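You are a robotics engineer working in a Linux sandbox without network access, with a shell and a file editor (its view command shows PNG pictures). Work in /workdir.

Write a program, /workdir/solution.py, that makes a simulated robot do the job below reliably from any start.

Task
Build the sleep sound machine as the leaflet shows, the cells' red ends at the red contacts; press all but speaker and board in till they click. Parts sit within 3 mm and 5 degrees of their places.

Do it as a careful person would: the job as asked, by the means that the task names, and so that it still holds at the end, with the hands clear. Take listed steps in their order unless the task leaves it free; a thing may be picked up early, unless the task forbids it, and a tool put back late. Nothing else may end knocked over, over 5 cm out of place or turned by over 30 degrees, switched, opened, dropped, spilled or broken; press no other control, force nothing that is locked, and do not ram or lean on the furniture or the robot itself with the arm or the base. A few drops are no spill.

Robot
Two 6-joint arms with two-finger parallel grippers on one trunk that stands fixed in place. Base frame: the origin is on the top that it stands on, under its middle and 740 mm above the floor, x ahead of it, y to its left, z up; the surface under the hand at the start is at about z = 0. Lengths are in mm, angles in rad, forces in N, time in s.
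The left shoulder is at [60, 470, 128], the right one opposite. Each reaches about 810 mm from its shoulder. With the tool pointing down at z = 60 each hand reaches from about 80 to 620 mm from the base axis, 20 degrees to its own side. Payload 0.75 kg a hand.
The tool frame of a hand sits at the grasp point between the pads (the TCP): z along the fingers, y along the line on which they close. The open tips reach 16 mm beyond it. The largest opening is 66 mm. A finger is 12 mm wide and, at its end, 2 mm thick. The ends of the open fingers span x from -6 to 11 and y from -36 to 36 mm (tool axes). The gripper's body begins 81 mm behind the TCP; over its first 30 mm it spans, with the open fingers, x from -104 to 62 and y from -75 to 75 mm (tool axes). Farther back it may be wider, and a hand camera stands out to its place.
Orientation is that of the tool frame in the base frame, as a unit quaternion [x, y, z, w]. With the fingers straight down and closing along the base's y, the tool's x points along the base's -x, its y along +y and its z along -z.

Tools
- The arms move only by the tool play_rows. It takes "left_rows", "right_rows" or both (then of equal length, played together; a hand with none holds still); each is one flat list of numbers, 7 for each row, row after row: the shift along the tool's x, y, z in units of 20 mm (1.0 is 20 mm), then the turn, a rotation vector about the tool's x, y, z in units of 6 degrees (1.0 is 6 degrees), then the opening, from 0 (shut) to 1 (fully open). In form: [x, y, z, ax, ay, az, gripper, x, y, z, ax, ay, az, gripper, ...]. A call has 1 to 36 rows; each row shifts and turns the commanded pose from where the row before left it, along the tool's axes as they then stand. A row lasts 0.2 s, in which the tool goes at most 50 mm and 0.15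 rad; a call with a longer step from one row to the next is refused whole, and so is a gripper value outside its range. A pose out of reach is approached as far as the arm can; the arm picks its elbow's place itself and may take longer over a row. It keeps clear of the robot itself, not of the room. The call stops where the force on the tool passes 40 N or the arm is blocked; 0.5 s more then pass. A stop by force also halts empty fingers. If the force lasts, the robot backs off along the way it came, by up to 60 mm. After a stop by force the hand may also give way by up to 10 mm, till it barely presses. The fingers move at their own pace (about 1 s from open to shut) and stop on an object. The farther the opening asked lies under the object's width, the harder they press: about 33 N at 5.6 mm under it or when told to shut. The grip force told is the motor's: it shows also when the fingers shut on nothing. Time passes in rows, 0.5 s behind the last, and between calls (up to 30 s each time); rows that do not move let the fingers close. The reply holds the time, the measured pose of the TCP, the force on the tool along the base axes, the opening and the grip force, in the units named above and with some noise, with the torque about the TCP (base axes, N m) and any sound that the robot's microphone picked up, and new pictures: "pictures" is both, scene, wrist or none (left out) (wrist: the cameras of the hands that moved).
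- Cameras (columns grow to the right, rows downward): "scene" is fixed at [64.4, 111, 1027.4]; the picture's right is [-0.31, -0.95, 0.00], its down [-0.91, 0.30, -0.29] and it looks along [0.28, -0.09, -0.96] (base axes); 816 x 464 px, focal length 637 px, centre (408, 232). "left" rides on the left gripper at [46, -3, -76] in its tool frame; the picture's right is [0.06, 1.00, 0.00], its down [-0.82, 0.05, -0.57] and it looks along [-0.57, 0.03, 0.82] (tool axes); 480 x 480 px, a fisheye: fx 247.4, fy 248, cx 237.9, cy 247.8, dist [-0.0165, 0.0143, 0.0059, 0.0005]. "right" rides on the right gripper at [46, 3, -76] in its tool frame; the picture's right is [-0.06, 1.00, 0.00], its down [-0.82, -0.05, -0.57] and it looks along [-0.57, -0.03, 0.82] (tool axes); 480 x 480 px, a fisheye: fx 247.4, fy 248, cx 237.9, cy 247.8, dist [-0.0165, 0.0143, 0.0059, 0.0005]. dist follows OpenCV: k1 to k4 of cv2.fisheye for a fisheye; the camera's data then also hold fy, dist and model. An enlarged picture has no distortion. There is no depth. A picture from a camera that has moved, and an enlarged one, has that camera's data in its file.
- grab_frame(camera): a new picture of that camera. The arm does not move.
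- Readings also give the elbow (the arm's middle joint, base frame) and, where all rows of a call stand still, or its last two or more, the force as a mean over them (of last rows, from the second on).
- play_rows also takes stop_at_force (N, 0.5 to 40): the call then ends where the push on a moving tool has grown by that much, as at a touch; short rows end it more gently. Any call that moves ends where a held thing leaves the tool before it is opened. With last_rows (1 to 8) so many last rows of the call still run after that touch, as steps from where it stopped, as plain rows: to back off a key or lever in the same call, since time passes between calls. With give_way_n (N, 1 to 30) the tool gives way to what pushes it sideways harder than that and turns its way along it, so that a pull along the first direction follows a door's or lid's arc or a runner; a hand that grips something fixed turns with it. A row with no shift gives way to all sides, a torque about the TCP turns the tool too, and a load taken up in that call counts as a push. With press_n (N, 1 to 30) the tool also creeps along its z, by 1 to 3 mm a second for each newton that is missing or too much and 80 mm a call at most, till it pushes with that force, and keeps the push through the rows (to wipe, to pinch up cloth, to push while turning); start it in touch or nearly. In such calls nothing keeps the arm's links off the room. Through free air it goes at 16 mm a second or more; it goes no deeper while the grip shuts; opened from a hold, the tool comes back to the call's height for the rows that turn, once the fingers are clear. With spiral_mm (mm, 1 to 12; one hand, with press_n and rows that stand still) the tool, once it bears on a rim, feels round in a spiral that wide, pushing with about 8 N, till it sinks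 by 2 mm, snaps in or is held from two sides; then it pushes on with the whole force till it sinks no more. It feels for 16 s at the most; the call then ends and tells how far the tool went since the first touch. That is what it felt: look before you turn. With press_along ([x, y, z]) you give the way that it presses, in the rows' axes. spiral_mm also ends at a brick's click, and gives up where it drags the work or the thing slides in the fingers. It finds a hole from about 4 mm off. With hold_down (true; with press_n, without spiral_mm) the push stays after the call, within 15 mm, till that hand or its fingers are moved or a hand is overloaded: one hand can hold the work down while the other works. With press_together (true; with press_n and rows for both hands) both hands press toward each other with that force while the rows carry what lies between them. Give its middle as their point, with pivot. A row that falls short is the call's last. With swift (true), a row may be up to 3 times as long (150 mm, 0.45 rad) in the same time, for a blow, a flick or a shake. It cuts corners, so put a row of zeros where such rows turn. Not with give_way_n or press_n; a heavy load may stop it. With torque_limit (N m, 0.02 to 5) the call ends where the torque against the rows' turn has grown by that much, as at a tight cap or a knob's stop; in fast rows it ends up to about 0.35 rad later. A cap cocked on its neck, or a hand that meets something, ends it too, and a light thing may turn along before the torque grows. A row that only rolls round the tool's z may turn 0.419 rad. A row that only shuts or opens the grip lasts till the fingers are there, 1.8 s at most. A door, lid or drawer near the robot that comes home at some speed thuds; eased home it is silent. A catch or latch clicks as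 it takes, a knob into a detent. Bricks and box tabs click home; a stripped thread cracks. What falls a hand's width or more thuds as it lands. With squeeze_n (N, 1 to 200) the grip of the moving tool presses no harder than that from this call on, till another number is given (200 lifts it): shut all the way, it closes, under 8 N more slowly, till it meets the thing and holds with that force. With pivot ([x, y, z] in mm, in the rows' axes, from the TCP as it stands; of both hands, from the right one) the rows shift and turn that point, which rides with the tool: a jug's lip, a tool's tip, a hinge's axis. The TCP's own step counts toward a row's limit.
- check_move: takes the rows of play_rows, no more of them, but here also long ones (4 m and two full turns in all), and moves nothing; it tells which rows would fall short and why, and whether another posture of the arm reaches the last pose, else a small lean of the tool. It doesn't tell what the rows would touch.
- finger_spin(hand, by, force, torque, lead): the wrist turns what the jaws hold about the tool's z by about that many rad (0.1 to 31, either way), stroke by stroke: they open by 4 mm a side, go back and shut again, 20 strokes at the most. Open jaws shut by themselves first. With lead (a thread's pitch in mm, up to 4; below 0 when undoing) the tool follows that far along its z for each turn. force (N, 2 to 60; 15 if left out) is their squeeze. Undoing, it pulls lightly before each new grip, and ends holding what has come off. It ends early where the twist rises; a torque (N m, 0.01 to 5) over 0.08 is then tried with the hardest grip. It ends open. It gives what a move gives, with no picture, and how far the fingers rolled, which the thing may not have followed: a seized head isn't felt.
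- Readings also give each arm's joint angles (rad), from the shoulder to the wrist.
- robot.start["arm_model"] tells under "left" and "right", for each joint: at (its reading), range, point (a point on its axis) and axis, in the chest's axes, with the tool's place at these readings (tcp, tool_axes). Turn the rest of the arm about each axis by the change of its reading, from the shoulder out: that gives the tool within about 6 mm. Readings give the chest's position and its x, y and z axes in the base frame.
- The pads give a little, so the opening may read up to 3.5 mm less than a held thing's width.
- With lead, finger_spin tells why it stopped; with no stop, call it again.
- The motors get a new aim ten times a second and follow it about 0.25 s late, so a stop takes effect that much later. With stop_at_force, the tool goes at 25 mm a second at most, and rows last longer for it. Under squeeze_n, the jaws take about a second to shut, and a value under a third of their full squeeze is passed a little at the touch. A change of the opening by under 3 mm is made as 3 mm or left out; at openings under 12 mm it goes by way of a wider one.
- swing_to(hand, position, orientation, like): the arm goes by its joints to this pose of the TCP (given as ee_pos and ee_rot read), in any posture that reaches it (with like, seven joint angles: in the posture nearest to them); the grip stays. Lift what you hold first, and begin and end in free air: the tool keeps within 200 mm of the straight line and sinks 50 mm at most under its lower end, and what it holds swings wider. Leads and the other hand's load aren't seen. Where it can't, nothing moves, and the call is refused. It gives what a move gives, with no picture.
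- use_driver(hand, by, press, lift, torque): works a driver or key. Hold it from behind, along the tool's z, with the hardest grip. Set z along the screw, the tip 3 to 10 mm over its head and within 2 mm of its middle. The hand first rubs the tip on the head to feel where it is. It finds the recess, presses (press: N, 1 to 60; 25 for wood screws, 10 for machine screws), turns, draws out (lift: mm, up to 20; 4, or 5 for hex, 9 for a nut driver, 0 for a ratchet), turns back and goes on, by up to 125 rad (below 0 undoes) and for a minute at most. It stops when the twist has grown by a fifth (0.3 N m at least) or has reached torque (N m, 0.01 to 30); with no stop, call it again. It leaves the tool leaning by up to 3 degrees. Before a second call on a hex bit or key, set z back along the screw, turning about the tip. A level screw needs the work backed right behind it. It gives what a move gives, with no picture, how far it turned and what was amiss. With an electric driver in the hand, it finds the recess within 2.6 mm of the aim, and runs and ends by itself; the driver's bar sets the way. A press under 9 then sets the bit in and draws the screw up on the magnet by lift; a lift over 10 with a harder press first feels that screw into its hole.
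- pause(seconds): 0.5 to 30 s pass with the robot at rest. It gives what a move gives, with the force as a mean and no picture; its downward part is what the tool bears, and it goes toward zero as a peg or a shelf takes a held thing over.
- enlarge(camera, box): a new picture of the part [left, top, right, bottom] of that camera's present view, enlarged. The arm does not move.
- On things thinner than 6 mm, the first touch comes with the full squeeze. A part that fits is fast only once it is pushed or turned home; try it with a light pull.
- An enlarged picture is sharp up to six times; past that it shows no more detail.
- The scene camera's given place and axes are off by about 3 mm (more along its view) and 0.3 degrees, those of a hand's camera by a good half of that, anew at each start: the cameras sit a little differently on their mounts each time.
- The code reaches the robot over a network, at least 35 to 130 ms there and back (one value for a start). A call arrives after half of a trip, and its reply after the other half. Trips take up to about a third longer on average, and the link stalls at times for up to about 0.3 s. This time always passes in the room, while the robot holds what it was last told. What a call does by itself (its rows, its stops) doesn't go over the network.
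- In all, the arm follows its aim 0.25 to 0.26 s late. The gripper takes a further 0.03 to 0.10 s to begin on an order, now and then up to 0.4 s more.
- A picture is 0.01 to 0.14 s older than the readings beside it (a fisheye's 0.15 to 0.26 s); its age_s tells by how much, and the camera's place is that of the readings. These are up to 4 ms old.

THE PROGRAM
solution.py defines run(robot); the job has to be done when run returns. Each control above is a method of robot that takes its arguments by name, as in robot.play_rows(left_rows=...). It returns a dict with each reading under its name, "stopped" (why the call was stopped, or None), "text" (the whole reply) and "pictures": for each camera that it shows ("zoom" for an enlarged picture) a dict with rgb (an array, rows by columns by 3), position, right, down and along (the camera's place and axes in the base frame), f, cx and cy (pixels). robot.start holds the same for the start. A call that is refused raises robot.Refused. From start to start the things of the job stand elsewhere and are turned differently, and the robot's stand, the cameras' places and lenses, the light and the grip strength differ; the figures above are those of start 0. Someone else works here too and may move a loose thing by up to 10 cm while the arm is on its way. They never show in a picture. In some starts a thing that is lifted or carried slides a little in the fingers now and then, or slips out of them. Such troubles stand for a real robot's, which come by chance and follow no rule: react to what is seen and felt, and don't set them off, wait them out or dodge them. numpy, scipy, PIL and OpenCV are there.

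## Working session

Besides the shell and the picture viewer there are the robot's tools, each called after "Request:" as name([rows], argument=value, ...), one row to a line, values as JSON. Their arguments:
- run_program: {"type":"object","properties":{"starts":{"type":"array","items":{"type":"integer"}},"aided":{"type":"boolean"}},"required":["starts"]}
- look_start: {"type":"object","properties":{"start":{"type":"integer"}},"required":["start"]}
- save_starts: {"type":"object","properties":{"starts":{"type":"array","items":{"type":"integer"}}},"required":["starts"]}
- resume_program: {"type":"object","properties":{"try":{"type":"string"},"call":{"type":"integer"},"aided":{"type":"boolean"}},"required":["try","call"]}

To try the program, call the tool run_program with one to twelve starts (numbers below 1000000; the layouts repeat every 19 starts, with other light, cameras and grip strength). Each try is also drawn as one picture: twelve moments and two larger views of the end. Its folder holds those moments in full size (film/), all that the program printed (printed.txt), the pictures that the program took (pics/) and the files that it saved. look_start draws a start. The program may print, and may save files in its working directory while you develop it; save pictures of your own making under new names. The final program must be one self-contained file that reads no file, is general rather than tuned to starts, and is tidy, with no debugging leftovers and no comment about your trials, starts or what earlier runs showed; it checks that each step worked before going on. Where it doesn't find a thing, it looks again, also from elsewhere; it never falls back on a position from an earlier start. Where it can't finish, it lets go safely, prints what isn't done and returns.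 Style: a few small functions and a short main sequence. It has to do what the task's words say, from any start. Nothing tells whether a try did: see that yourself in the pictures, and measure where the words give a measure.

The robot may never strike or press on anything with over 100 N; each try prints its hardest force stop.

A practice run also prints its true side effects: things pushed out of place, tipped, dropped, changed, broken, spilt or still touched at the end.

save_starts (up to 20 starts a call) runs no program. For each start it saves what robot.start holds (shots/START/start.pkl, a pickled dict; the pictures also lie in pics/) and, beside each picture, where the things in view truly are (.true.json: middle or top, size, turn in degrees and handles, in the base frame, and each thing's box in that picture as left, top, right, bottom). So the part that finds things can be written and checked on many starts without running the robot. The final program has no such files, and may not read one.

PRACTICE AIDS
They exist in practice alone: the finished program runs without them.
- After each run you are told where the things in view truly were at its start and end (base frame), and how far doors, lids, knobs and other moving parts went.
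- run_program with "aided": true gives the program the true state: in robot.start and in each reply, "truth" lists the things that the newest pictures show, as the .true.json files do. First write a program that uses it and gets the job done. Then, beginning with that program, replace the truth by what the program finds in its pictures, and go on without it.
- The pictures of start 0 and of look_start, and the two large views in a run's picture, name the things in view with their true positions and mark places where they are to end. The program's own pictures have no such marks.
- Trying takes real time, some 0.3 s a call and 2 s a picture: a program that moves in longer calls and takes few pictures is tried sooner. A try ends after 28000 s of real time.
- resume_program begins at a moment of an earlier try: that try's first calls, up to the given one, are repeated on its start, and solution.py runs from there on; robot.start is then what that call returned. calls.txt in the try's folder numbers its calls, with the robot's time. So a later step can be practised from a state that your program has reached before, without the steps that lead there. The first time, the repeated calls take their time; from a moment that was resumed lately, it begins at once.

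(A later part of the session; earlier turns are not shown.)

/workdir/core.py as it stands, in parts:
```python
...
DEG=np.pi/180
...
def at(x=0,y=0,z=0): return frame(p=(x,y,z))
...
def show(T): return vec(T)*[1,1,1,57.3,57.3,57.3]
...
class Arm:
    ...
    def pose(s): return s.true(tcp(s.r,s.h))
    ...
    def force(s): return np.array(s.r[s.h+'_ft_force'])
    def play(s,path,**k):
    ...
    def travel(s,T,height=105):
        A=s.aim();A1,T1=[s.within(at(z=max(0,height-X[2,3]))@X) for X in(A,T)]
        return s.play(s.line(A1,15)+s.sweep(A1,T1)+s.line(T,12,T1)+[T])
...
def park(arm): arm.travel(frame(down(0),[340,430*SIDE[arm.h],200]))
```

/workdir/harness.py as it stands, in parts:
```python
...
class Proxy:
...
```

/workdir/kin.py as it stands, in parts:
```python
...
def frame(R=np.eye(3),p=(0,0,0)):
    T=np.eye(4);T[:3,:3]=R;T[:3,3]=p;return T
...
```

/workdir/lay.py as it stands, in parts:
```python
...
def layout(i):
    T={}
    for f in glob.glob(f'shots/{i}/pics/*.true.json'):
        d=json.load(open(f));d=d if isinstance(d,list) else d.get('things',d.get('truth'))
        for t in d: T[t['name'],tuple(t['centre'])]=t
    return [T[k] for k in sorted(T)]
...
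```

```bash
cd /workdir; cat job.py harness.py solution.py v.py
```

```text
from core import *
import core
LIE=frame(Ry(np.pi/2))
UP=np.array([0,0,1.])
class Part:
    def __init__(s,name,hand,shape,grips,seat,hovers,clicks=True,round=False,model=np.eye(4)):
        s.__dict__.update({k:v for k,v in locals().items() if k!='s'});s.pose=None;s.done=False
# grips: contact point, tips' depth below it, closing yaw, width
def parts():
    cell=lambda y:Part('cell','left',CELL,[((0,0,0),3.5,0,14)],at(28,y,16.7),[15],model=LIE)
    knob=lambda x:Part('knob','right',KNOB,[((0,0,11),5,0,22)],at(x,-10,44),[13],round=True)
    return [cell(13),cell(-13),Part('speaker','left',SPEAKER,[((0,0,26),5,0,45)],at(-50,0,9.65),[14],False,True),
     Part('board','left',BOARD,[((-8,-10,4.5),2.5,y,11.8) for y in(0,90)],at(28,0,27.6),[11],False),
     Part('cover','right',COVER,[((0,0,26),10,0,58)],at(0,0,5.56),[38,16]),
     Part('grille','right',GRILLE,[((0,0,10.5),3,0,47)],at(-50,0,40.7),[9],round=True),
     Part('cartridge','right',CARTRIDGE,[((0,0,30),6,0,9.4),((0,0,30),6,90,26)],at(38,15,28),[18]),
     Part('button','right',BUTTON,[((0,0,9),4.5,0,14)],at(-7,0,44),[9],round=True),knob(20),knob(56)]
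def turned(a): return frame(Rz(a*DEG))
def shifted(S,T): return S+np.r_[T[:2,3],0,0,0,T[2,3],T[2,3],0,0,0]
def assembly(P):
    done={p.name for p in P if p.done}
    if 'cover' not in done: return np.vstack([CHASSIS]+[shifted(p.shape,p.seat) for p in P if p.done and p.name!='cell'])
    shafts=A(cyl(-7,0,2,43,50.2,METAL),*[cyl(x,-10,3,43,54,METAL) for x in(20,56)])
    return np.vstack([CHASSIS[:1],shafts]+[shifted(p.shape,p.seat) for p in P[4:] if p.done])
def plan(arm,part,seat,loose,built):
    best=(np.inf,)
    for c,depth,yaw,width in part.grips:
      for pitch in(0,-8,8,-16,16,-24,24,-32,32):
        for roll in((0,-8,8) if part.name=='cell' else(0,)):
          for flip in((0,) if part.round else(0,180)):
            touch=at(3.3,0,16-depth+5*abs(np.sin(pitch*DEG)))
            G=frame(down(yaw+flip,pitch)@Rx(roll*DEG),c)@inv(touch);cost=.35*abs(pitch)+.6*abs(roll);turns=[]
            if cost>best[0]: continue
            for T,g,rise,obstacles in((part.pose,min(66,width+14),30,loose),(seat,min(66,width+6),part.hovers[0]+14,built)):
                k,a=min((arm.cost(T@turned(a)@G,g,obstacles)+arm.cost(at(z=rise)@T@turned(a)@G,g)+.01*abs(ik(arm.h,T@turned(a)@G)[5]),a) for a in(range(0,360,15) if part.round else(0,)));cost+=k;turns.append(a)
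            if cost<best[0]: best=(cost,G,touch,width,turns,(yaw+flip,pitch,roll))
    return best
def seek(arm,part,sig,T=None,**k):
    T=part.pose if T is None else T
    W,f=arm.look(part.shape,T@part.model,spread(inv(part.model),sig),name=part.name,**k);return level(part,W@inv(part.model),T),f
def level(part,T,old):
    if part.round: z=T[:3,2];x=old[:3,0]-z*(old[:3,0]@z);x/=np.linalg.norm(x)
    elif part.name=='cell': x=T[:3,0];z=old[:3,2]-x*(old[:3,2]@x);z/=np.linalg.norm(z)
    else: return T
    return frame(np.c_[x,np.cross(z,x),z],T[:3,3])
def pick(arm,part,seat,loose,built):
    cost,G,touch,width,turns,info=plan(arm,part,seat,loose,built);print('PLAN',part.name,'%.1f'%cost,info,turns)
    part.pose=part.pose@turned(turns[0]);arm.g=66;arm.travel(part.pose@G@at(z=-60))
    tilt,dz=(.06,3) if part.name=='board' else (.004,.5)
    part.pose,f=seek(arm,part,[2,2,dz,tilt,tilt,.04],margin=20,search=20,yaws=(-4,0,4))
    arm.g=min(66,width+16);arm.move(part.pose@G@at(z=-32),5)
    part.pose,f=seek(arm,part,[1,1,dz/2,tilt/2,tilt/2,.02]);print('at',show(part.pose))
    T=part.pose@G;up=part.pose[:3,2];fix=arm.settle(at(*up*(24 if part.name=='cover' else 13))@T,up,.8,3);arm.descend(at(*fix)@T,up,25);print('grasp err',T[:3,3]-arm.pose()[:3,3])
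    H=inv(arm.pose())@part.pose;H[1,3]=inv(G)[1,3];arm.grip(0);print('width',arm.width(),arm.r[arm.h+'_grip_force'])
    arm.move(at(*up*35)@arm.aim(),5)
    return in_hand(arm,part,H,touch),touch,width,turns[1]
def in_hand(arm,part,H,touch):
    T,f=arm.look(part.shape,arm.pose()@H@part.model,spread(inv(H@part.model)@touch,[1.2,.5,1,.01,.03,.02]),name='held '+part.name)
    H2=level(part,inv(arm.pose())@T@inv(part.model),H);print('held',show(inv(touch)@H2@inv(H)@touch));return H2
def base_view(arm,T,S,B,held):
    free=arm.hidden(arm.lens,held)==0;P=app(B,corners(S));best=[]
    for x in(0,-35,-70):
        for y in(0,-40,40,-80,80):
            d=T[:3,:3]@[x,y,0];V=at(d[0],d[1])@T;u=pix(arm.lens,app(inv(V@arm.mount()),P));ok=np.linalg.norm(u-240,axis=1)<200;u=u[ok].astype(int)
            best.append((np.hypot(x,y)*.3+arm.cost(V,66)-100*min(.7,free[u[:,1],u[:,0]].sum()/len(P)),x,y,V))
    print('view',min(best)[:3]);return min(best)[3]
def look_base(arm,P,B,sig=1.5,hide=(),**k):
    cells=[(p.shape,B@p.seat@p.model) for p in P[:2] if p.done and not P[3].done]
    W,f=arm.look(assembly(P),B,[sig,sig,.4,.003,.003,.015*sig],name='base',hide=cells+list(hide),**k);return W
def place(arm,part,P,B,H,touch,width,turn):
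    seat=part.seat@turned(turn);high=max(part.hovers[0]+18,45)
    arm.travel(base_view(arm,at(z=high)@B@seat@inv(H),assembly(P),B,[(part.shape,H@part.model)]))
    H=in_hand(arm,part,H,touch);B=look_base(arm,P,B,3,[(part.shape,arm.pose()@H@part.model)],margin=15,search=15,yaws=(-3,0,3));B=look_base(arm,P,B,1,[(part.shape,arm.pose()@H@part.model)])
    T=B@seat@inv(H);arm.move(at(z=high)@T);fix=np.zeros(3);n=arm.clicks
    for z in part.hovers: fix=arm.settle(at(z=z)@T,UP,fix=fix)
    arm.descend(at(*fix)@at(z=-1)@T,UP,z+13);rel=lambda:show(inv(B@part.seat)@arm.pose()@H@inv(turned(turn)))
    print('down',rel(),arm.force())
    for F in(range(10,37,4) if part.clicks else(6,)):
        if arm.clicks>n or not arm.push(F): break
        print('push',F,rel(),arm.force())
    arm.push(2);print('rest',rel());arm.grip(width+6);arm.move(at(z=30)@arm.pose(),4);arm.g=66;part.done=True
    arm.travel(arm.viewpoint(B[:3,3]+[0,0,25],160,-60*SIDE[arm.h],0,15),80);B=look_base(arm,P,B,3,margin=12,search=10)
    W,f=seek(arm,part,[1.5,1.5,2,.03,.03,.03],B@part.seat);print('SEATED',part.name,show(inv(B@part.seat)@W),arm.clicks-n)
    return B
import sys,pickle,os,time
import numpy as np,cv2
class Proxy:
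    def __init__(s,robot,n=0): s._r=robot;s.start=robot.start;s.Refused=robot.Refused;s.n=n;s.truth={};s.note(robot.start);sys.stdout=open('log.txt','w',buffering=1)
    def note(s,r):
        s.last=r
        for t in r.get('truth') or []:
            s.truth.setdefault(t['name'],[])
        for k in s.truth:
            L=[t for t in r.get('truth') or [] if t['name']==k]
            if len(L)>=len(s.truth[k]) and L: s.truth[k]=L
    def __getattr__(s,k):
        f=getattr(s._r,k)
        def g(**a):
            r=f(**a);s.n+=1;s.note(r)
            x=[l for l in r['text'].split('\n') if not l.startswith(('left_','right_','chest','time','stops so far','left joints','right joints')) and k=='play_rows']
            if x: print('   [%d]'%s.n,' | '.join(x)[:300])
            return r
        return g
LOOKS=[]
def tracer(mod):
    def trace(kind,**k):
        if kind=='look':
            f=k['f'];n=len(LOOKS);d=mod.show(mod.inv(k['X0'])@k['X']);print('  look',n,k['name'],'q %.2f n %d'%(f['q'],f['n']),d)
            LOOKS.append(n);c={a:b for a,b in k['c'].items() if a not in('feat','noise')}
            pickle.dump(dict(c=c,h=k['arm'].h,read=f['read'],width=k['arm'].width(),cal=k['arm'].cal,q=f['q'],**{a:k[a] for a in('name','S','X','X0','prior','C','occ')}),open('look%03d.pkl'%n,'wb'))
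        else: print('  ',kind,*k.values())
    mod.trace=trace
import sys; sys.path.insert(0,'/workdir')
import core,harness,pickle,os
from job import *
harness.tracer(core)
NAMES=dict(cell='lithium cell',speaker='small speaker',board='circuit board',cover='sound machine cover',grille='speaker grille',cartridge='sound cartridge',button='power button',knob='control knob')
def true_pose(t,name):
    if name=='cell': return truepose(t,t['centre'][2])
    if name=='board': return frame(Rz(t['yaw']*DEG),np.array(t['centre'])-[0,0,12.4])
    return truepose(t)
def run(robot):
    robot=harness.Proxy(robot);tr=robot.truth
    if os.path.exists('/workdir/resume.pkl'):
        arms,P,B,first,robot.n=pickle.load(open('/workdir/resume.pkl','rb'))
        for a in arms.values(): a.robot=robot
        for p,q in zip(P,parts()): p.__dict__.update({k:v for k,v in q.__dict__.items() if k not in('pose','done')})
    else:
        arms={h:Arm(robot,h) for h in SIDE};P=parts();B={};first=0
        for i,p in enumerate(P): p.pose=true_pose(tr[NAMES[p.name]][int(i in(1,9))],p.name)
        park(arms['left']);B['right']=calibrate(arms['right'],truepose(tr['sound machine chassis'][0]));park(arms['right']);B['left']=calibrate(arms['left'],truepose(tr['sound machine chassis'][0]));B['d']=B['right']@inv(B['left'])
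    for i,p in list(enumerate(P))[first:]:
        for a in arms.values(): a.robot=None
        pickle.dump((arms,P,B,i,robot.n),open('state%d.pkl'%i,'wb'));print('=====',i,p.name,'call',robot.n)
        for a in arms.values(): a.robot=robot
        arm=arms[p.hand]
        if i==4: park(arms['left']);B['right']=B['d']@B['left']
        b=B[p.hand];loose=[(q.shape,q.pose@q.model) for q in P[i+1:] if q.hand==p.hand]
        B[p.hand]=place(arm,p,P,b,*pick(arm,p,b@p.seat,loose,[(assembly(P),b)]))
        print('TRUTH',[(t['centre'],t['yaw'],t['tilt'],t['foot_top_z']) for k in('sound machine chassis',NAMES[p.name]) for t in tr[k]])
    park(arm)
import sys,glob,pickle
from core import *
from show import *
def load(run,i): return pickle.load(open(glob.glob('runs/%s*/look%03d.pkl'%(run,i))[0],'rb'))
def pic(l,raw=False):
    im=bright(l['c']['rgb']).copy()
    if not raw:
        im=draw(l['c'],l['S'],l['X'],1,step=max(.4,np.ptp(corners(l['S'],0),axis=0).max()/110),im=im,occ=l['occ']);cv2.drawContours(im,cv2.findContours(l['occ'],0,1)[0],-1,(255,0,255),1)
    cv2.putText(im,'%s %.2f'%(l['name'],l['q']),(4,14),0,.5,(255,0,0));return im
if __name__=='__main__':
    ims=[pic(load(sys.argv[1],int(a.rstrip('r'))),a.endswith('r')) for a in sys.argv[2:]];n=len(ims)
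    sheet(ims,min(n,3) if n!=4 and n<7 else 4,'/tmp/a.png',1 if n<4 else .75)
```

```bash
cd /workdir; grep -v 'look.* cal ' runs/014_start14/log.txt | awk '/settle/{gsub(/ +/," ");printf "%s",$0; s=1; next} {if(s)print ""; s=0; print}' | sed 's/ settle //g' | tail -n +95 | cut -c1-260
```

```text
  look 45 base q 0.82 n 726 [ 0.07  0.01  0.13  0.02 -0.03 -0.01]
[ 0.24 -1.03 -8.48][-0.21 -0.14 -0.77]
down [ 0.67  0.73  0.58 -0.01 -0.29  0.53] [ 0.7 -0.7  3.6]
push 6 [-2.59 -0.77 -3.   -0.43  0.43  0.7 ] [-0.3  1.  -0.4]
rest [-4.83 -1.62 -3.1  -0.53  1.01  1.02]
  look 46 base q 0.51 n 1030 [0.17 0.1  0.08 0.07 0.06 0.17]
  look 47 board q 0.12 n 861 [-2.95  1.86  1.73 -1.71  0.97  0.03]
SEATED board [-2.95  1.86  1.73 -1.71  0.97  0.03] 0
TRUTH [([331.0, 20.0, 17.0], -90.0, 0, [0.0, 34.0]), ([369.0, 246.0, 18.0], -167.0, 0, [4.0, 32.0])]
===== 4 cover call 144
PLAN cover 2.9 (0, 8, 0) [0, 0]
  look 48 cover q 0.95 n 519 [-5.85 -4.3  -0.78  0.04  0.08  1.38]
  look 49 cover q 0.84 n 482 [ 0.13  0.45  0.21  0.06 -0.06  0.03]
at [ 376.88 -226.84    3.43    0.09   -0.07  -95.59]
[-0.87 -0.75 -4.87][-1.31 -1.18 0.25][0.76 0.24 1.74]
grasp err [-0.8  -0.6  -1.82]
width 57.1 32.4
  look 50 held cover q 0.76 n 365 [0.19 0.02 0.59 0.29 0.25 0.06]
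held [-0.22 -0.11 -0.63 -0.28  0.26 -0.1 ]
view (np.float64(-34.984562561796054), -70, -80)
  look 51 held cover q 0.66 n 365 [ 0.01 -0.   -0.16  0.   -0.07  0.09]
held [-0.01 -0.    0.16  0.01 -0.06 -0.09]
  look 52 base q 0.20 n 552 [-0.15 -0.26 -0.18 -0.19  0.2  -0.47]
  look 53 base q 0.21 n 559 [-0.04 -0.11  0.11 -0.16  0.09 -0.06]
[-0.32 -1.49 -4.89][-0.88 0.41 1.4 ][0.02 1.41 3.09][1.15 0.12 0.3 ][ 0.22 -1. -2.08][ 0.11 -0.71 -1.19][ 0.19 -0.2 1.51][0.59 0.69 2.1 ]
down [-0.67  0.85  2.11  0.56  0.21 -0.07] [-0.1  1.2  2.4]
push 10 [-0.61  0.49  0.89  0.64  0.12 -0.08] [1.1 1.2 6.8]
push 14 [-0.53  0.42  0.35  0.88  0.02 -0.1 ] [ 4.8  7.3 13. ]
   [173] heard: snap
push 18 [-0.52  0.22  0.13  1.05  0.02  0.04] [ 6.3  8.1 16.9]
rest [-0.26  0.26  0.21  1.11 -0.07 -0.21]
  look 54 base q 0.84 n 612 [-0.48  0.21  0.08  0.59  0.13 -0.14]
  look 55 cover q 0.93 n 548 [-0.01  0.04 -0.05  0.1   0.    0.01]
SEATED cover [-0.01  0.04 -0.05  0.1   0.    0.01] 1
TRUTH [([330.0, 21.0, 17.0], -90.0, 0, [0.0, 34.0]), ([330.0, 21.0, 27.0], -90.0, 1, [6.0, 49.0])]
===== 5 grille call 179
PLAN grille 6.7 (0, 16, 0) [150, 315]
  look 56 grille q 0.55 n 592 [ 0.88  6.57  0.28  0.01 -0.07 -0.  ]
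  look 57 grille q 0.53 n 592 [ 0.17 -0.27 -0.23  0.    0.    0.  ]
at [ 279.59 -161.37    4.04    0.04   -0.06   53.  ]
[ 0.3 -2.6 -4.54][ 1.49 -0.78 -0.64][-0.03 0.18 -0.54]
grasp err [-0.19  0.36 -1.94]
width 44.9 33.0
  look 58 held grille q 0.49 n 502 [ 0.74  0.16  0.54  0.65 -2.04  0.42]
held [-0.16  0.01 -0.59 -0.64 -2.04 -0.15]
view (np.float64(-49.0), -70, 0)
  look 59 held grille q 0.63 n 497 [-0.29 -0.03  0.32 -0.25  1.95 -0.18]
held [-0.01  0.02 -0.34  0.24  1.95  0.04]
  look 60 base q 0.90 n 481 [-0.04  0.09 -0.09  0.03  0.05  0.07]
  look 61 base q 0.87 n 481 [ 0.08 -0.03  0.05  0.01  0.01  0.01]
[ 1.07 -0.97 -6.74][ 1.3 -0.41 1.24][ 0.7 -0.52 -0.06][-0.39 -0.95 -1.26]
down [-0.85  1.2   2.13  0.84  0.24 -0.2 ] [0.9 1.6 5.6]
push 10 [-0.03  1.07  1.42  1.22 -0.3  -0.9 ] [-1.4 -6.3  6.4]
push 14 [ 0.17  1.07  1.35  1.68 -0.59 -1.18] [2.  2.  9.8]
push 18 [ 0.41  0.94  1.37  2.08 -1.04 -1.45] [ 1.3 -0.1 12.3]
push 22 [ 0.8   0.88  1.21  2.63 -1.31 -1.68] [ 4.4  8.3 17.7]
push 26 [ 1.3   0.72  0.95  2.99 -1.66 -1.85] [ 4.5  6.6 19. ]
push 30 [ 1.74  0.68  0.58  3.39 -2.11 -2.02] [ 5.2  8.6 21.3]
push 34 [ 2.62  0.16  0.24  3.58 -2.37 -2.43] [ 4.4  6.3 22.9]
rest [ 2.86  0.56  1.34  4.24 -2.94 -2.99]
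  look 62 base q 0.65 n 609 [ 2.08 -1.65  0.83 -0.92  0.38 -0.61]
  look 63 grille q 0.82 n 654 [ 0.1   0.05  0.28 -0.14 -0.6  -0.48]
SEATED grille [ 0.1   0.05  0.28 -0.15 -0.6   0.  ] 0
TRUTH [([329.0, 19.0, 17.0], -90.0, 0, [0.0, 34.0]), ([329.0, 69.0, 50.0], 75.0, 0, [43.0, 58.0])]
===== 6 cartridge call 214
PLAN cartridge 0.0 (270, 0, 0) [0, 0]
  look 64 cartridge q 0.32 n 443 [-5.2  -9.78  0.25  0.83 -0.14  1.4 ]
  look 65 cartridge q 0.16 n 443 [-0.28 -0.08  0.03 -0.02  0.05  0.02]
at [ 297.87 -278.36    5.29    0.52   -0.75  -95.58]
[ 2.7 -4.2 -6.95][ 0.56 -0.51 -0.27]
grasp err [ 0.42 -0.65 -0.06]
width 24.9 32.9
  look 66 held cartridge q 0.46 n 264 [ 0.05 -0.49 -0.09  1.29 -0.15 -0.37]
held [-1.17 -0.02  0.08 -0.15  1.29  0.36]
view (np.float64(-59.5), -35, 0)
  look 67 held cartridge q 0.47 n 267 [ 0.06 -0.13 -0.34  0.1  -0.14  0.07]
held [-0.18 -0.01  0.34 -0.14  0.1  -0.07]
  look 68 base q 0.73 n 598 [-0.17 -0.13  0.14 -0.02 -0.07  0.25]
  look 69 base q 0.70 n 600 [ 0.06  0.   -0.01  0.   -0.06 -0.  ]
[ 2.96 -5.58 -9.54][0.58 0.98 3.45][-0.22 0.57 1.35][-0.42 0.26 -0.96]
down [-1.53  3.68 14.61  1.53  0.98 -0.82] [ 1.3  2.  18.4]
push 10 [-1.66  2.38 14.64  1.72  0.38 -1.03] [-4.4 -7.7  3.8]
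push 14 [-1.22  1.98 14.47  1.92 -0.32 -1.23] [-3.3 -6.   7.3]
push 18 [-0.93  1.87 14.41  2.24 -0.81 -1.45] [ 1.7  2.  11.8]
push 22 [-0.53  1.24 14.06  2.67 -1.29 -1.56] [-0.6 -2.6 13.5]
push 26 [ 0.17  0.   13.71  3.11 -1.9  -1.79] [-2.4 -4.9 17.1]
push 30 [-0.07 -0.58 13.45  3.76 -2.42 -2.36] [ 3.8  4.8 22.8]
push 34 [  3.93 -18.51  -8.3    2.15  -5.74  -1.57] [-1.5  2.3  6.8]
rest [  3.52 -21.33  -8.6    2.34  -6.46  -2.01]
  look 70 base q 0.53 n 685 [-0.79  3.13 -0.32 -0.54  0.14 -0.22]
  look 71 cartridge q 0.38 n 352 [ 1.27 -2.22  0.37 -2.53  1.04  0.72]
SEATED cartridge [ 1.27 -2.22  0.37 -2.53  1.04  0.72] 0
TRUTH [([332.0, 19.0, 17.0], -90.0, 0, [0.0, 34.0]), ([338.0, -20.0, 48.0], -91.0, 90, [44.0, 53.0])]
===== 7 button call 247
PLAN button 3.0 (0, 8, 0) [135, 0]
  look 72 button q 0.83 n 258 [-4.1   6.1  -0.08  0.18  0.14 -0.61]
  look 73 button q 0.85 n 260 [ 0.02 -0.06  0.05 -0.02 -0.03 -0.35]
at [ 300.06 -226.75    3.97    0.12    0.16   38.  ]
[ 2.29 -4.93 -7.98][ 1.08 -0.9 -0.47][0.45 0.58 0.13]
grasp err [-1.5  -1.19  0.43]
width 12.8 33.6
  look 74 held button q 1.02 n 147 [ 0.73 -0.07  1.08 -0.15 -0.2  -0.04]
held [-0.57 -0.05 -1.16  0.14 -0.2   0.02]
view (np.float64(-55.659516873230054), 0, 0)
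  look 75 held button q 0.97 n 147 [ 0.01  0.    0.08  0.04 -0.06  0.01]
held [ 0.01 -0.   -0.08 -0.04 -0.06 -0.01]
  look 76 base q 0.59 n 392 [ 0.47  0.52 -0.12  0.38 -0.04  0.04]
  look 77 base q 0.59 n 391 [ 0.69 -0.2  -1.3  -0.01 -0.53  0.17]
[ 0.74 -4.06 -10.24][2.66 0.87 7.05][ 0.59 -0.16 -0.14][-0. -0.47 -0.94]
down [-0.03  0.31  1.97  0.86  0.3  -0.47] [0.9 2.6 3.9]
push 10 [ 0.8  -0.29 -0.39  1.26 -0.23 -1.4 ] [3.4 8.4 9.4]
push 14 [ 1.6  -0.88 -0.22  1.52 -0.75 -1.98] [ 1.4 -0.5 12. ]
push 18 [ 1.74 -1.   -0.22  1.85 -1.02 -2.9 ] [-0.6 -1.  12.3]
push 22 [ 2.13 -1.15 -0.16  2.42 -1.4  -3.74] [ 3.   4.7 18. ]
push 26 [ 2.46 -1.24 -0.26  2.84 -1.6  -4.67] [ 7.3 11.3 19.4]
push 30 [ 2.74 -1.25 -0.57  3.26 -1.96 -5.43] [ 7.2 13.1 26.3]
push 34 [ 3.42 -1.5  -0.78  3.74 -2.25 -6.53] [ 5.1  7.9 25.3]
rest [ 3.99 -4.19 -0.63  4.07 -2.86 -7.19]
  look 78 base q 0.47 n 739 [ 0.14 -0.19  0.6   0.08  0.2   0.18]
  look 79 button q 0.17 n 264 [-0.56 -0.91  0.31 -0.66  3.1  -0.13]
SEATED button [-0.56 -0.91  0.31 -0.66  3.1  -0.02] 0
TRUTH [([332.0, 19.0, 17.0], -90.0, 0, [0.0, 34.0]), ([327.0, 23.0, 50.0], 126.0, 0, [44.0, 57.0])]
===== 8 knob call 281
PLAN knob 0.1 (0, 0, 0) [150, 285]
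  look 80 knob q 0.58 n 396 [-1.73  7.41  0.08 -0.2   0.15 -3.42]
  look 81 knob q 0.29 n 397 [-0.25  0.27 -0.01  0.09 -0.05 -0.08]
at [ 250.68 -215.96    4.07   -0.16    0.05   53.  ]
[ 4.18 -3.27 -7.24][-0.57 -1.07 -0.24][-0.38 -0.88 0.26]
grasp err [-0.05 -0.96 -1.15]
width 20.6 33.0
  look 82 held knob q 0.48 n 252 [ 0.42  0.12  1.5   0.04 -0.36 -0.03]
held [-0.38  0.1  -1.5  -0.04 -0.36  0.  ]
view (np.float64(-69.11140855510975), 0, 0)
  look 83 held knob q 0.54 n 252 [ 0.04 -0.02 -0.1  -0.02  0.03 -0.02]
held [-0.05 -0.02  0.1   0.02  0.03 -0.  ]
  look 84 base q 0.58 n 648 [-0.32 -0.07  0.67  0.06  0.22 -0.08]
  look 85 base q 0.58 n 651 [ 0.04 -0.11 -0.02 -0.15  0.03  0.01]
[ 2.73 -4.18 -9.45][-0.84 0.18 1.15][-0.84 0.08 1.54][-0.43 0.28 0.04]
down [-1.16  1.62  7.55  1.15  0.71 -0.68] [ 2.3  4.5 15.5]
push 10 [-0.81  1.72  7.58  1.75  0.28 -1.14] [-1.4 -3.5  4.9]
push 14 [-0.09  0.86  7.23  1.9  -0.18 -1.48] [-3.8 -6.9  8.9]
push 18 [ 0.41  0.56  7.16  2.52 -0.72 -2.04] [ 2.1  3.3 13.3]
push 22 [ 1.32 -0.5   7.09  3.25 -1.26 -2.5 ] [ 5.8 10.7 18.7]
push 26 [ 2.3  -1.65  7.02  3.77 -2.04 -2.94] [ 0.  -3.1 18.1]
push 30 [ 3.19 -3.3   6.67  4.27 -2.59 -3.28] [-0.4 -2.  20.2]
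push 34 [ 4.21 -5.14  6.43  4.56 -3.28 -3.49] [-0.4 -1.6 24.4]
rest [ 4.6  -6.68  7.18  4.85 -4.08 -4.14]
  look 86 base q 0.46 n 814 [-0.18 -0.48  0.26 -0.45  0.08 -0.24]
  look 87 knob q 0.07 n 395 [ 0.88 -0.32 -1.08  0.03  1.41 -0.02]
SEATED knob [ 0.88 -0.32 -1.08  0.03  1.41  0.  ] 0
TRUTH [([332.0, 18.0, 17.0], -90.0, 0, [0.0, 34.0]), ([313.0, -5.0, 56.0], 41.0, 31, [41.0, 71.0]), ([218.0, -302.0, 12.0], 64.0, 0, [4.0, 20.0])]
===== 9 knob call 315
PLAN knob 4.7 (0, 8, 0) [345, 90]
  look 88 knob q 0.53 n 385 [-2.23  6.65 -0.02  0.13 -0.27  1.61]
  look 89 knob q 0.37 n 390 [-0.04 -0.14  0.69 -0.07  0.01 -0.14]
at [ 215.59 -297.44    4.67    0.18   -0.21   49.  ]
[ 3.75 -6.07 -6.13][-0.96 -0.02 -0.12][0.16 0.21 0.79]
grasp err [-0.38 -1.08  0.08]
width 20.9 33.0
  look 90 held knob q 0.59 n 266 [ 0.56  0.09  0.47  0.14 -0.11  0.02]
held [-0.47  0.06 -0.54 -0.14 -0.11 -0.02]
view (np.float64(-68.88888888888889), 0, 0)
  look 91 held knob q 0.58 n 272 [ 0.37  0.12 -1.78  0.08 -3.7   0.5 ]
held [ 0.08  0.11  1.78 -0.13 -3.7   0.02]
  look 92 base q 0.69 n 484 [ 0.43 -0.07  0.57 -0.05 -0.19  0.04]
  look 93 base q 0.68 n 500 [ 0.12 -0.09 -0.   -0.06 -0.04  0.03]
[ 1.46 -4.43 -7.16][ 0.31 -0.29 2.64][0.8 0.7 3.94][-0.98 -1.29 -2.56]
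down [-0.06  1.14  6.87  0.99  0.36 -0.67] [ 4.1  4.2 13.8]
push 10 [-0.43  1.2   7.    1.2  -0.05 -1.2 ] [-5.3 -8.5  5.1]
push 14 [-0.59  1.25  6.83  1.4  -0.46 -1.62] [-0.1 -1.3 11. ]
push 18 [-0.6   1.15  6.73  1.72 -1.01 -2.25] [-2.1 -4.4 14.1]
push 22 [-0.51  0.96  6.54  2.05 -1.31 -2.79] [-2.7 -4.7 16.9]
push 26 [-0.56  1.06  6.45  2.37 -1.72 -3.21] [-1.4 -1.1 20.7]
push 30 [-0.39  0.83  6.39  2.59 -2.04 -3.87] [-4.4 -7.7 21.5]
push 34 [-0.13  0.83  6.    2.91 -2.43 -4.17] [ 3.2  4.5 30.4]
rest [-0.31  0.7   6.36  3.46 -2.99 -4.8 ]
  look 94 base q 0.46 n 884 [-0.46  0.34 -0.52  0.02  0.2   0.07]
  look 95 knob q 0.28 n 397 [ 0.08  0.37  5.4   0.61 -0.84  0.53]
SEATED knob [ 0.08  0.37  5.4   0.61 -0.84 -0.  ] 0
TRUTH [([332.0, 18.0, 17.0], -90.0, 0, [0.0, 34.0]), ([313.0, -4.0, 56.0], 41.0, 33, [41.0, 71.0]), ([321.0, -37.0, 61.0], 8.0, 0, [53.0, 69.0])]
```

```bash
cd /workdir; ls runs/014_start14 | head -50; ls runs; cat show.py lay.py mont.py refine.py; cat shots/14/*.true.json 2>/dev/null | head -5; ls shots/14 shots/14/pics
```

```text
calls.txt
film
film.png
log.txt
look000.pkl
look001.pkl
look002.pkl
look003.pkl
look004.pkl
look005.pkl
look006.pkl
look007.pkl
look008.pkl
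look009.pkl
look010.pkl
look011.pkl
look012.pkl
look013.pkl
look014.pkl
look015.pkl
look016.pkl
look017.pkl
look018.pkl
look019.pkl
look020.pkl
look021.pkl
look022.pkl
look023.pkl
look024.pkl
look025.pkl
look026.pkl
look027.pkl
look028.pkl
look029.pkl
look030.pkl
look031.pkl
look032.pkl
look033.pkl
look034.pkl
look035.pkl
look036.pkl
look037.pkl
look038.pkl
look039.pkl
look040.pkl
look041.pkl
look042.pkl
look043.pkl
look044.pkl
look045.pkl
002_start15
003_start15
004_start2
005_start14
006_start10
006_start12
006_start17
006_start3
007_start14
008_start14
009_start14
010_start14
011_start14
012_start14
013_start0
013_start10
013_start14
014_start14
import sys,pickle,numpy as np,cv2
from PIL import Image
def bright(a,g=0.6):
    a=a.astype(float);m=np.percentile(a,99.5)
    return np.clip(255*(a/m)**g,0,255).astype('uint8')
def sheet(ims,cols,out,scale=1):
    h=max(i.shape[0] for i in ims);w=max(i.shape[1] for i in ims)
    n=-(-len(ims)//cols);S=np.zeros((n*h,cols*w,3),'uint8')
    for k,i in enumerate(ims): S[k//cols*h:k//cols*h+i.shape[0],k%cols*w:k%cols*w+i.shape[1]]=i
    if scale!=1: S=cv2.resize(S,None,fx=scale,fy=scale,interpolation=cv2.INTER_AREA if scale<1 else cv2.INTER_CUBIC)
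    Image.fromarray(S).save(out)
def plot(series,w=400,h=300,title=''):
    im=np.full((h,w,3),255,'uint8');X=np.concatenate([s[0] for s in series]);Y=np.concatenate([s[1] for s in series])
    x0,x1,y0,y1=X.min(),X.max()+1e-9,Y.min(),Y.max()+1e-9
    for k,(x,y) in enumerate(series):
        p=np.c_[10+(np.array(x)-x0)/(x1-x0)*(w-20),h-10-(np.array(y)-y0)/(y1-y0)*(h-20)].astype(np.int32);c=[(220,0,0),(0,0,220),(0,150,0),(200,120,0),(150,0,150),(0,150,150)][k%6]
        cv2.polylines(im,[p],False,c,1,cv2.LINE_AA);[cv2.circle(im,tuple(int(v) for v in u),2,c,-1) for u in p]
    cv2.putText(im,'%s x %.1f..%.1f y %.1f..%.1f'%(title,x0,x1,y0,y1),(5,12),0,.4,(0,0,0));return im
import json,glob
from core import *
def layout(i):
    T={}
    for f in glob.glob(f'shots/{i}/pics/*.true.json'):
        d=json.load(open(f));d=d if isinstance(d,list) else d.get('things',d.get('truth'))
        for t in d: T[t['name'],tuple(t['centre'])]=t
    return [T[k] for k in sorted(T)]
def get(L,n): return [t for t in L if n in t['name']]
if __name__=='__main__':
  for i in range(19):
    L=layout(i);C=truepose(get(L,'chassis')[0]);lf=get(L,'leaf')[0];F=truepose(lf)
    d=lambda h,P:np.linalg.norm(app(C,P)[:,:2]-[60,470*SIDE[h]],axis=1).round()
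    b=get(L,'board')[0];ks=[k['centre'] for k in get(L,'knob')]
    print(i,C[:2,3],'%4d'%np.degrees(yaw_of(C)),'L',d('left',[[28,13,0],[28,-13,0],[-50,0,0],[20,-10,0]]),'R',d('right',[[0,0,0],[-50,0,0],[38,15,0],[56,-10,0]]),'leaf',lf['centre'][:2],lf['yaw'],'gap',(-app(inv(F),app(C,corners(CHASSIS,0)))[:,1].max()-96).round(),'board',b['centre'][:2],b['tilt'],'knob r',[round(np.hypot(k[0]-60,k[1]+470)) for k in ks])
import pickle,numpy as np,cv2,json
from PIL import Image
ims=[pickle.load(open(f'shots/{i}/start.pkl','rb'))['pictures']['scene']['rgb'] for i in range(19)]
for k in range(0,19,6):
    s=ims[k:k+6]
    while len(s)<6: s.append(np.zeros_like(ims[0]))
    Image.fromarray(np.vstack([np.hstack(s[j:j+2]) for j in (0,2,4)])).save(f'/tmp/m{k//6}.png')
for i in range(19):
    p=pickle.load(open(f'shots/{i}/start.pkl','rb'))
    print('start',i,p['pictures']['scene']['position'],p['pictures']['scene']['along'],p['pictures']['scene']['f'],p['left_ee_pos'],p['right_ee_pos'],p['chest position'])
    T={}
    for c in('scene','left','right'):
        for t in json.load(open(f'shots/{i}/pics/000_{c}.true.json'))['things']:
            T[(t['name'],tuple(t['centre']))]=t
    for k in sorted(T):
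        t=T[k];print('   ',t['name'],t['centre'],t['size'],t['yaw'],t['tilt'],t['foot_top_z'])
from v import *
def refine(make,par,groups,fixed=(),rounds=(4,3,3,2,2,2),step=.8,sig=1.):
    """groups: dict(T=world pose, prior=cov or sigmas, views=[(c,C,occ)])"""
    par=dict(par);free=[k for k in par if k not in fixed];nf=len(free);nv=sum(len(g['views']) for g in groups);N=nf+6*len(groups)+6*nv
    K=np.zeros((N,N));K[:nf,:nf]=np.eye(nf)/sig**2;x0=np.zeros(N)
    for i,g in enumerate(groups): a=nf+6*i;K[a:a+6,a:a+6]=np.diag(1/np.square(g['prior'])) if np.ndim(g['prior'])==1 else np.linalg.inv(g['prior'])
    b=nf+6*len(groups);K[b:,b:]=np.diag(np.tile(1/np.square([.15,.15,.15,.0015,.0015,.0015]),nv))
    for w in rounds:
        p={**par,**{k:par[k]+x0[j] for j,k in enumerate(free)}};S=make(**p);dS=[make(**{**p,k:p[k]+1e-3})-S for k in free];A=[];d=[];W0=[];v=b;out=[]
        for i,g in enumerate(groups):
            for c,C,occ in g['views']:
                T=inv(C)@g['T']@delta(x0[nf+6*i:nf+6*i+6]+x0[v:v+6]);out.append((c,T,occ))
                E,m=visible(c,S,T,step,occ);P,D=points(S,E);u,n=normals(c,T,P,D);dd,r=search(c,u,n,m,w);J=np.zeros((len(u),N))
                for j in range(nf): J[:,j]=((pix(c,app(T,points(S+dS[j],E)[0]))-u)*n).sum(1)/1e-3
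                for j,e in enumerate(np.eye(6)): J[:,nf+6*i+j]=J[:,v+j]=((pix(c,app(T@delta(e*1e-4),P))-u)*n).sum(1)/1e-4
                A.append(J);d.append(dd);W0.append(np.minimum(r/.3,1)**2*.3);v+=6
        A=np.vstack(A);d=np.concatenate(d);W0=np.concatenate(W0);x=np.zeros(N)
        for s in(w,w/2,w/3,w/4):
            W=W0/(1+((d-A@x)/max(s,.5))**2)**2;H=A.T@(W[:,None]*A)+K;x=np.linalg.solve(H,A.T@(W*d)-K@x0)
        x0+=x
    sd=np.sqrt(np.diag(np.linalg.inv(H)));p={**par,**{k:par[k]+x0[j] for j,k in enumerate(free)}}
    print('w %.2f'%(W.mean()/.3),', '.join('%s=%.2f(%.2f)'%(k,p[k],sd[j]) for j,k in enumerate(free)))
    for i,g in enumerate(groups): print('   ',x0[nf+6*i:nf+6*i+6]*[1,1,1,57.3,57.3,57.3],end='')
    print();return p,make(**p),out
def crop(c,S,T,occ,size=450,step=1,raw=False):
    u=pix(c,app(T,corners(S,2)));lo=np.maximum(u.min(0),0).astype(int);hi=np.minimum(u.max(0),479).astype(int);k=size/(hi-lo).max()
    a=cv2.resize(bright(c['rgb']),None,fx=3,fy=3,interpolation=cv2.INTER_CUBIC) if raw else draw(c,S,T,3,step,occ=occ)
    return cv2.resize(a[3*lo[1]:3*hi[1],3*lo[0]:3*hi[0]],None,fx=k/3,fy=k/3,interpolation=cv2.INTER_AREA)
def grouped(R,name,z,pre=np.eye(4),prior=(1,1,.2,.002,.002,.02)):
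    G=[]
    for key in sorted({(l['st'],l['h']) for l in R if l['name']==name}):
        L=[l for l in R if l['name']==name and (l['st'],l['h'])==key];W=[l['C']@l['X']@inv(pre) for l in L];p=np.median([w[:3,3] for w in W],0)
        print(name,key,'z',np.array([w[2,3] for w in W]))
        G.append(dict(T=flat(p[0],p[1],yaw_of(W[1]),z)@pre,prior=spread(inv(pre),prior),views=[(l['c'],l['C'],l['occ']) for l in L]))
    return G
shots/14:
pics
start.pkl

shots/14/pics:
000_left.json
000_left.png
000_left.true.json
000_right.json
000_right.png
000_right.true.json
000_scene.json
000_scene.png
000_scene.true.json
```

```bash
cd /workdir; python3 v.py 014 40r 40 41r 64r 64 66 70r 78r; ls runs/014_start14/film runs/014_start14/pics | head -30
```

```text
runs/014_start14/film:
00_0s.png
01_22s.png
02_67s.png
03_92s.png
04_121s.png
05_158s.png
06_229s.png
07_287s.png
08_360s.png
09_450s.png
10_624s.png
11_723s.png

runs/014_start14/pics:
000_left.json
000_left.png
000_right.json
000_right.png
000_scene.json
000_scene.png
004_zoom.json
004_zoom.png
007_zoom.json
007_zoom.png
010_zoom.json
010_zoom.png
013_zoom.json
013_zoom.png
015_zoom.json
```

View /tmp/a.png

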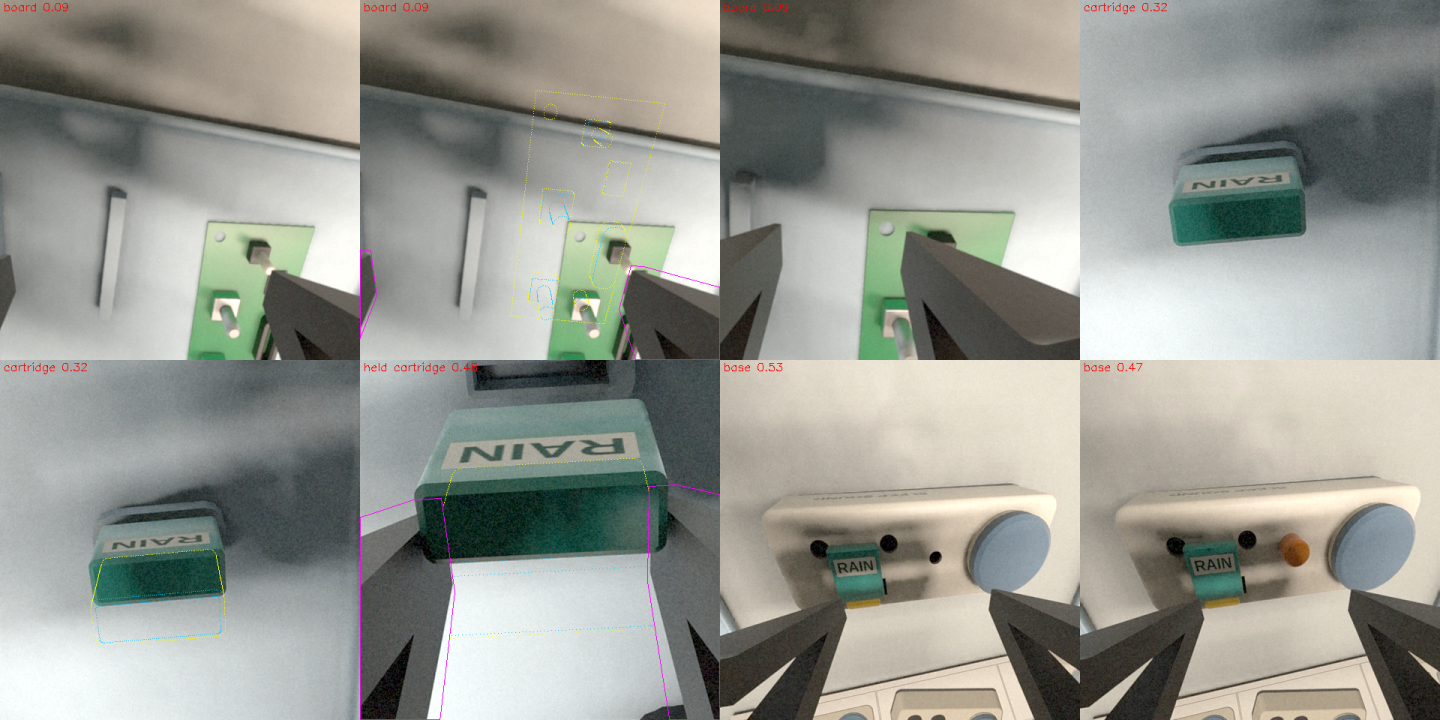

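```bash
cd /workdir; python3 - <<'E'
from lay import *
for t in layout(14): print({k:v for k,v in t.items() if k not in('box',)})
E
grep -n -A8 '3 board' runs/014_start14/log.txt | cut -c1-200; cat runs/014_start14/printed.txt | tail -30
```

```text
{'name': 'cell tray', 'centre': [331.0, 297.0, 7.0], 'size': [220.0, 220.0, 14.0], 'yaw': -83.0, 'tilt': 0, 'foot_top_z': [0.0, 14.0]}
{'name': 'circuit board', 'centre': [396.0, 290.0, 26.0], 'size': [92.0, 46.0, 28.0], 'yaw': -168.0, 'tilt': 13, 'foot_top_z': [4.0, 49.0]}
{'name': 'control knob', 'centre': [222.0, -300.0, 12.0], 'size': [22.0, 22.0, 16.0], 'yaw': 64.0, 'tilt': 0, 'foot_top_z': [4.0, 20.0]}
{'name': 'control knob', 'centre': [258.0, -219.0, 12.0], 'size': [22.0, 22.0, 16.0], 'yaw': -97.0, 'tilt': 0, 'foot_top_z': [4.0, 20.0]}
{'name': 'cover tray', 'centre': [322.0, -226.0, 6.0], 'size': [220.0, 220.0, 12.0], 'yaw': -97.0, 'tilt': 0, 'foot_top_z': [0.0, 12.0]}
{'name': 'leaflet', 'centre': [585.0, 24.0, 133.0], 'size': [420.0, 193.0, 265.0], 'yaw': -87.0, 'tilt': 0, 'foot_top_z': [0.0, 265.0]}
{'name': 'lithium cell', 'centre': [255.0, 341.0, 11.0], 'size': [50.0, 14.0, 14.0], 'yaw': -83.0, 'tilt': 0, 'foot_top_z': [4.0, 18.0]}
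{'name': 'lithium cell', 'centre': [299.0, 347.0, 11.0], 'size': [50.0, 14.0, 14.0], 'yaw': 97.0, 'tilt': 0, 'foot_top_z': [4.0, 18.0]}
{'name': 'power button', 'centre': [307.0, -229.0, 11.0], 'size': [14.0, 14.0, 13.0], 'yaw': -97.0, 'tilt': 0, 'foot_top_z': [4.0, 17.0]}
{'name': 'small speaker', 'centre': [290.0, 240.0, 19.0], 'size': [45.0, 45.0, 30.0], 'yaw': -83.0, 'tilt': 0, 'foot_top_z': [4.0, 34.0]}
{'name': 'sound cartridge', 'centre': [307.0, -285.0, 23.0], 'size': [26.0, 9.0, 37.0], 'yaw': -97.0, 'tilt': 0, 'foot_top_z': [5.0, 42.0]}
{'name': 'sound machine chassis', 'centre': [333.0, 17.0, 17.0], 'size': [160.0, 58.0, 34.0], 'yaw': -91.0, 'tilt': 0, 'foot_top_z': [0.0, 34.0]}
{'name': 'sound machine cover', 'centre': [380.0, -233.0, 25.0], 'size': [160.0, 58.0, 41.0], 'yaw': -97.0, 'tilt': 0, 'foot_top_z': [4.0, 45.0]}
{'name': 'speaker grille', 'centre': [284.0, -166.0, 12.0], 'size': [47.0, 47.0, 15.0], 'yaw': -97.0, 'tilt': 0, 'foot_top_z': [4.0, 19.0]}
110:===== 3 board call 119
111-PLAN board 5.9 (0, 0, 0) [0, 0]
112-  look 40 board q 0.09 n 864 [ 2.   21.55 -6.68  1.63 -0.49 -1.03]
113-  look 41 board q 0.09 n 751 [-0.18  1.17 -0.73 -0.58 -0.63 -0.48]
114-at [ 398.93  267.38    6.22   -1.46   -1.73 -169.52]
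115-   settle [ 2.31 -2.05 -7.41]
116-   settle [-0.26  0.57  0.27]
117-grasp err [-0.08  0.31 -0.13]
118-width 0.0 25.7
```

```bash
cd /workdir; cp solution.py wrap.py; cat > solution.py <<'E'
import sys; sys.path.insert(0,'/workdir')
import core,harness,pickle
from job import *
def run(robot):
    robot=harness.Proxy(robot)
    arms={h:Arm(robot,h) for h in SIDE}
    park(arms['left'])
    a=arms['right'];h='right'
    for p,yaw,pitch in (((300,20,110),-90,0),((280,-220,100),30,0),((330,60,110),0,20)):
        d=np.array(p)-a.shoulder;R=Rz(np.arctan2(d[1],d[0]))@Ry(np.pi-pitch*DEG)@Rz(yaw*DEG)
        T=frame(R,p);a.travel(T);q=ik(h,T);dq=(ik(h,at(z=-1)@T)-q)
        print('POSE',q,dq*1e3)
        for d,up,n in (((8,8,8,25,25,25),8,8),((15,15,15,50,50,50),8,12),((15,15,15,50,50,50),8,6)):
            D=dq*up+np.where(dq>=0,1,-1)*np.array(d)/1e3;fix=np.zeros(6);print('variant',d,up,n,'start',show(inv(T)@fk(h,q-D)))
            for it in range(4):
                if it==0:
                    a.play([fk(h,q-D*t) for t in np.arange(1,5)/4]);print('   back lag',(q-D-ik(h,a.pose()))*1e3)
                a.play([fk(h,q+fix-D*t) for t in (.3,.6,1,1)]+[fk(h,q+fix-D*(1-t)) for t in np.arange(1,n+1)/n])
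                e=q-ik(h,a.pose());print('   ',T[:3,3]-a.pose()[:3,3],e*1e3,a.force());fix+=e*(it<3)
            a.play([fk(h,ik(h,at(z=-z)@T)+fix) for z in range(2,17,2)]);print('    down',(at(z=-16)@T)[:3,3]-a.pose()[:3,3],(ik(h,at(z=-16)@T)-ik(h,a.pose()))*1e3)
E
```

```text
(no output)
```

Request:
run_program(starts=[14,3], aided=true)

```text
start 14: the program ran to its end; ended at 167 s after 58 calls; force stops 0; side effects: none; picture: runs/015_start14/film.png
truly, at the start (base frame, mm): sound machine chassis middle [333.0, 17.0, 17.0], turned -91.0 degrees; small speaker middle [290.0, 240.0, 19.0], turned -83.0 degrees; circuit board middle [396.0, 290.0, 26.0], turned -168.0 degrees; lithium cell middle [255.0, 341.0, 11.0], turned -83.0 degrees; lithium cell middle [299.0, 347.0, 11.0], turned 97.0 degrees; sound machine cover middle [380.0, -233.0, 25.0], turned -97.0 degrees; speaker grille middle [284.0, -166.0, 12.0], turned -97.0 degrees; sound cartridge middle [307.0, -285.0, 23.0], turned -97.0 degrees; power button middle [307.0, -229.0, 11.0], turned -97.0 degrees; control knob middle [258.0, -219.0, 12.0], turned -97.0 degrees; control knob middle [222.0, -300.0, 12.0], turned 64.0 degrees; cover tray middle [322.0, -226.0, 6.0], turned -97.0 degrees; cell tray middle [331.0, 297.0, 7.0], turned -83.0 degrees; leaflet middle [585.0, 24.0, 133.0], turned -87.0 degrees
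truly, at the end (base frame, mm): sound machine chassis middle [333.0, 17.0, 17.0], turned -91.0 degrees; small speaker middle [290.0, 240.0, 19.0], turned -83.0 degrees; circuit board middle [396.0, 290.0, 26.0], turned -168.0 degrees; lithium cell middle [255.0, 341.0, 11.0], turned -83.0 degrees; lithium cell middle [299.0, 347.0, 11.0], turned 97.0 degrees; sound machine cover middle [380.0, -233.0, 25.0], turned -97.0 degrees; speaker grille middle [284.0, -166.0, 12.0], turned -97.0 degrees; sound cartridge middle [307.0, -285.0, 23.0], turned -97.0 degrees; power button middle [307.0, -229.0, 11.0], turned -97.0 degrees; control knob middle [258.0, -219.0, 12.0], turned -97.0 degrees; control knob middle [222.0, -300.0, 12.0], turned 64.0 degrees; cell tray middle [331.0, 297.0, 7.0], turned -83.0 degrees; leaflet middle [585.0, 24.0, 133.0], turned -87.0 degrees; cover tray middle [322.0, -226.0, 6.0], turned -97.0 degrees

start 3: the program ran to its end; ended at 167 s after 58 calls; force stops 0; side effects: none; picture: runs/015_start3/film.png
truly, at the start (base frame, mm): sound machine chassis middle [288.0, 6.0, 17.0], turned -46.0 degrees; small speaker middle [224.0, 241.0, 19.0], turned -94.0 degrees; circuit board middle [347.0, 197.0, 24.0], turned -38.0 degrees; lithium cell middle [209.0, 348.0, 11.0], turned -94.0 degrees; lithium cell middle [254.0, 345.0, 11.0], turned 86.0 degrees; sound machine cover middle [324.0, -234.0, 25.0], turned -104.0 degrees; speaker grille middle [237.0, -156.0, 12.0], turned -104.0 degrees; sound cartridge middle [246.0, -276.0, 23.0], turned -104.0 degrees; power button middle [252.0, -221.0, 11.0], turned -104.0 degrees; control knob middle [205.0, -205.0, 12.0], turned -104.0 degrees; control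 knob middle [163.0, -251.0, 12.0], turned -121.0 degrees; cover tray middle [268.0, -220.0, 6.0], turned -104.0 degrees; leaflet middle [533.0, 27.0, 133.0], turned -87.0 degrees; cell tray middle [275.0, 290.0, 7.0], turned -94.0 degrees
truly, at the end (base frame, mm): sound machine chassis middle [288.0, 6.0, 17.0], turned -46.0 degrees; small speaker middle [224.0, 241.0, 19.0], turned -94.0 degrees; circuit board middle [347.0, 197.0, 24.0], turned -38.0 degrees; lithium cell middle [209.0, 348.0, 11.0], turned -94.0 degrees; lithium cell middle [254.0, 345.0, 11.0], turned 86.0 degrees; sound machine cover middle [324.0, -234.0, 25.0], turned -104.0 degrees; speaker grille middle [237.0, -156.0, 12.0], turned -104.0 degrees; sound cartridge middle [246.0, -276.0, 23.0], turned -104.0 degrees; power button middle [252.0, -221.0, 11.0], turned -104.0 degrees; control knob middle [205.0, -205.0, 12.0], turned -104.0 degrees; control knob middle [163.0, -251.0, 12.0], turned -121.0 degrees; leaflet middle [533.0, 27.0, 133.0], turned -87.0 degrees; cell tray middle [275.0, 290.0, 7.0], turned -94.0 degrees; cover tray middle [268.0, -220.0, 6.0], turned -104.0 degrees
```

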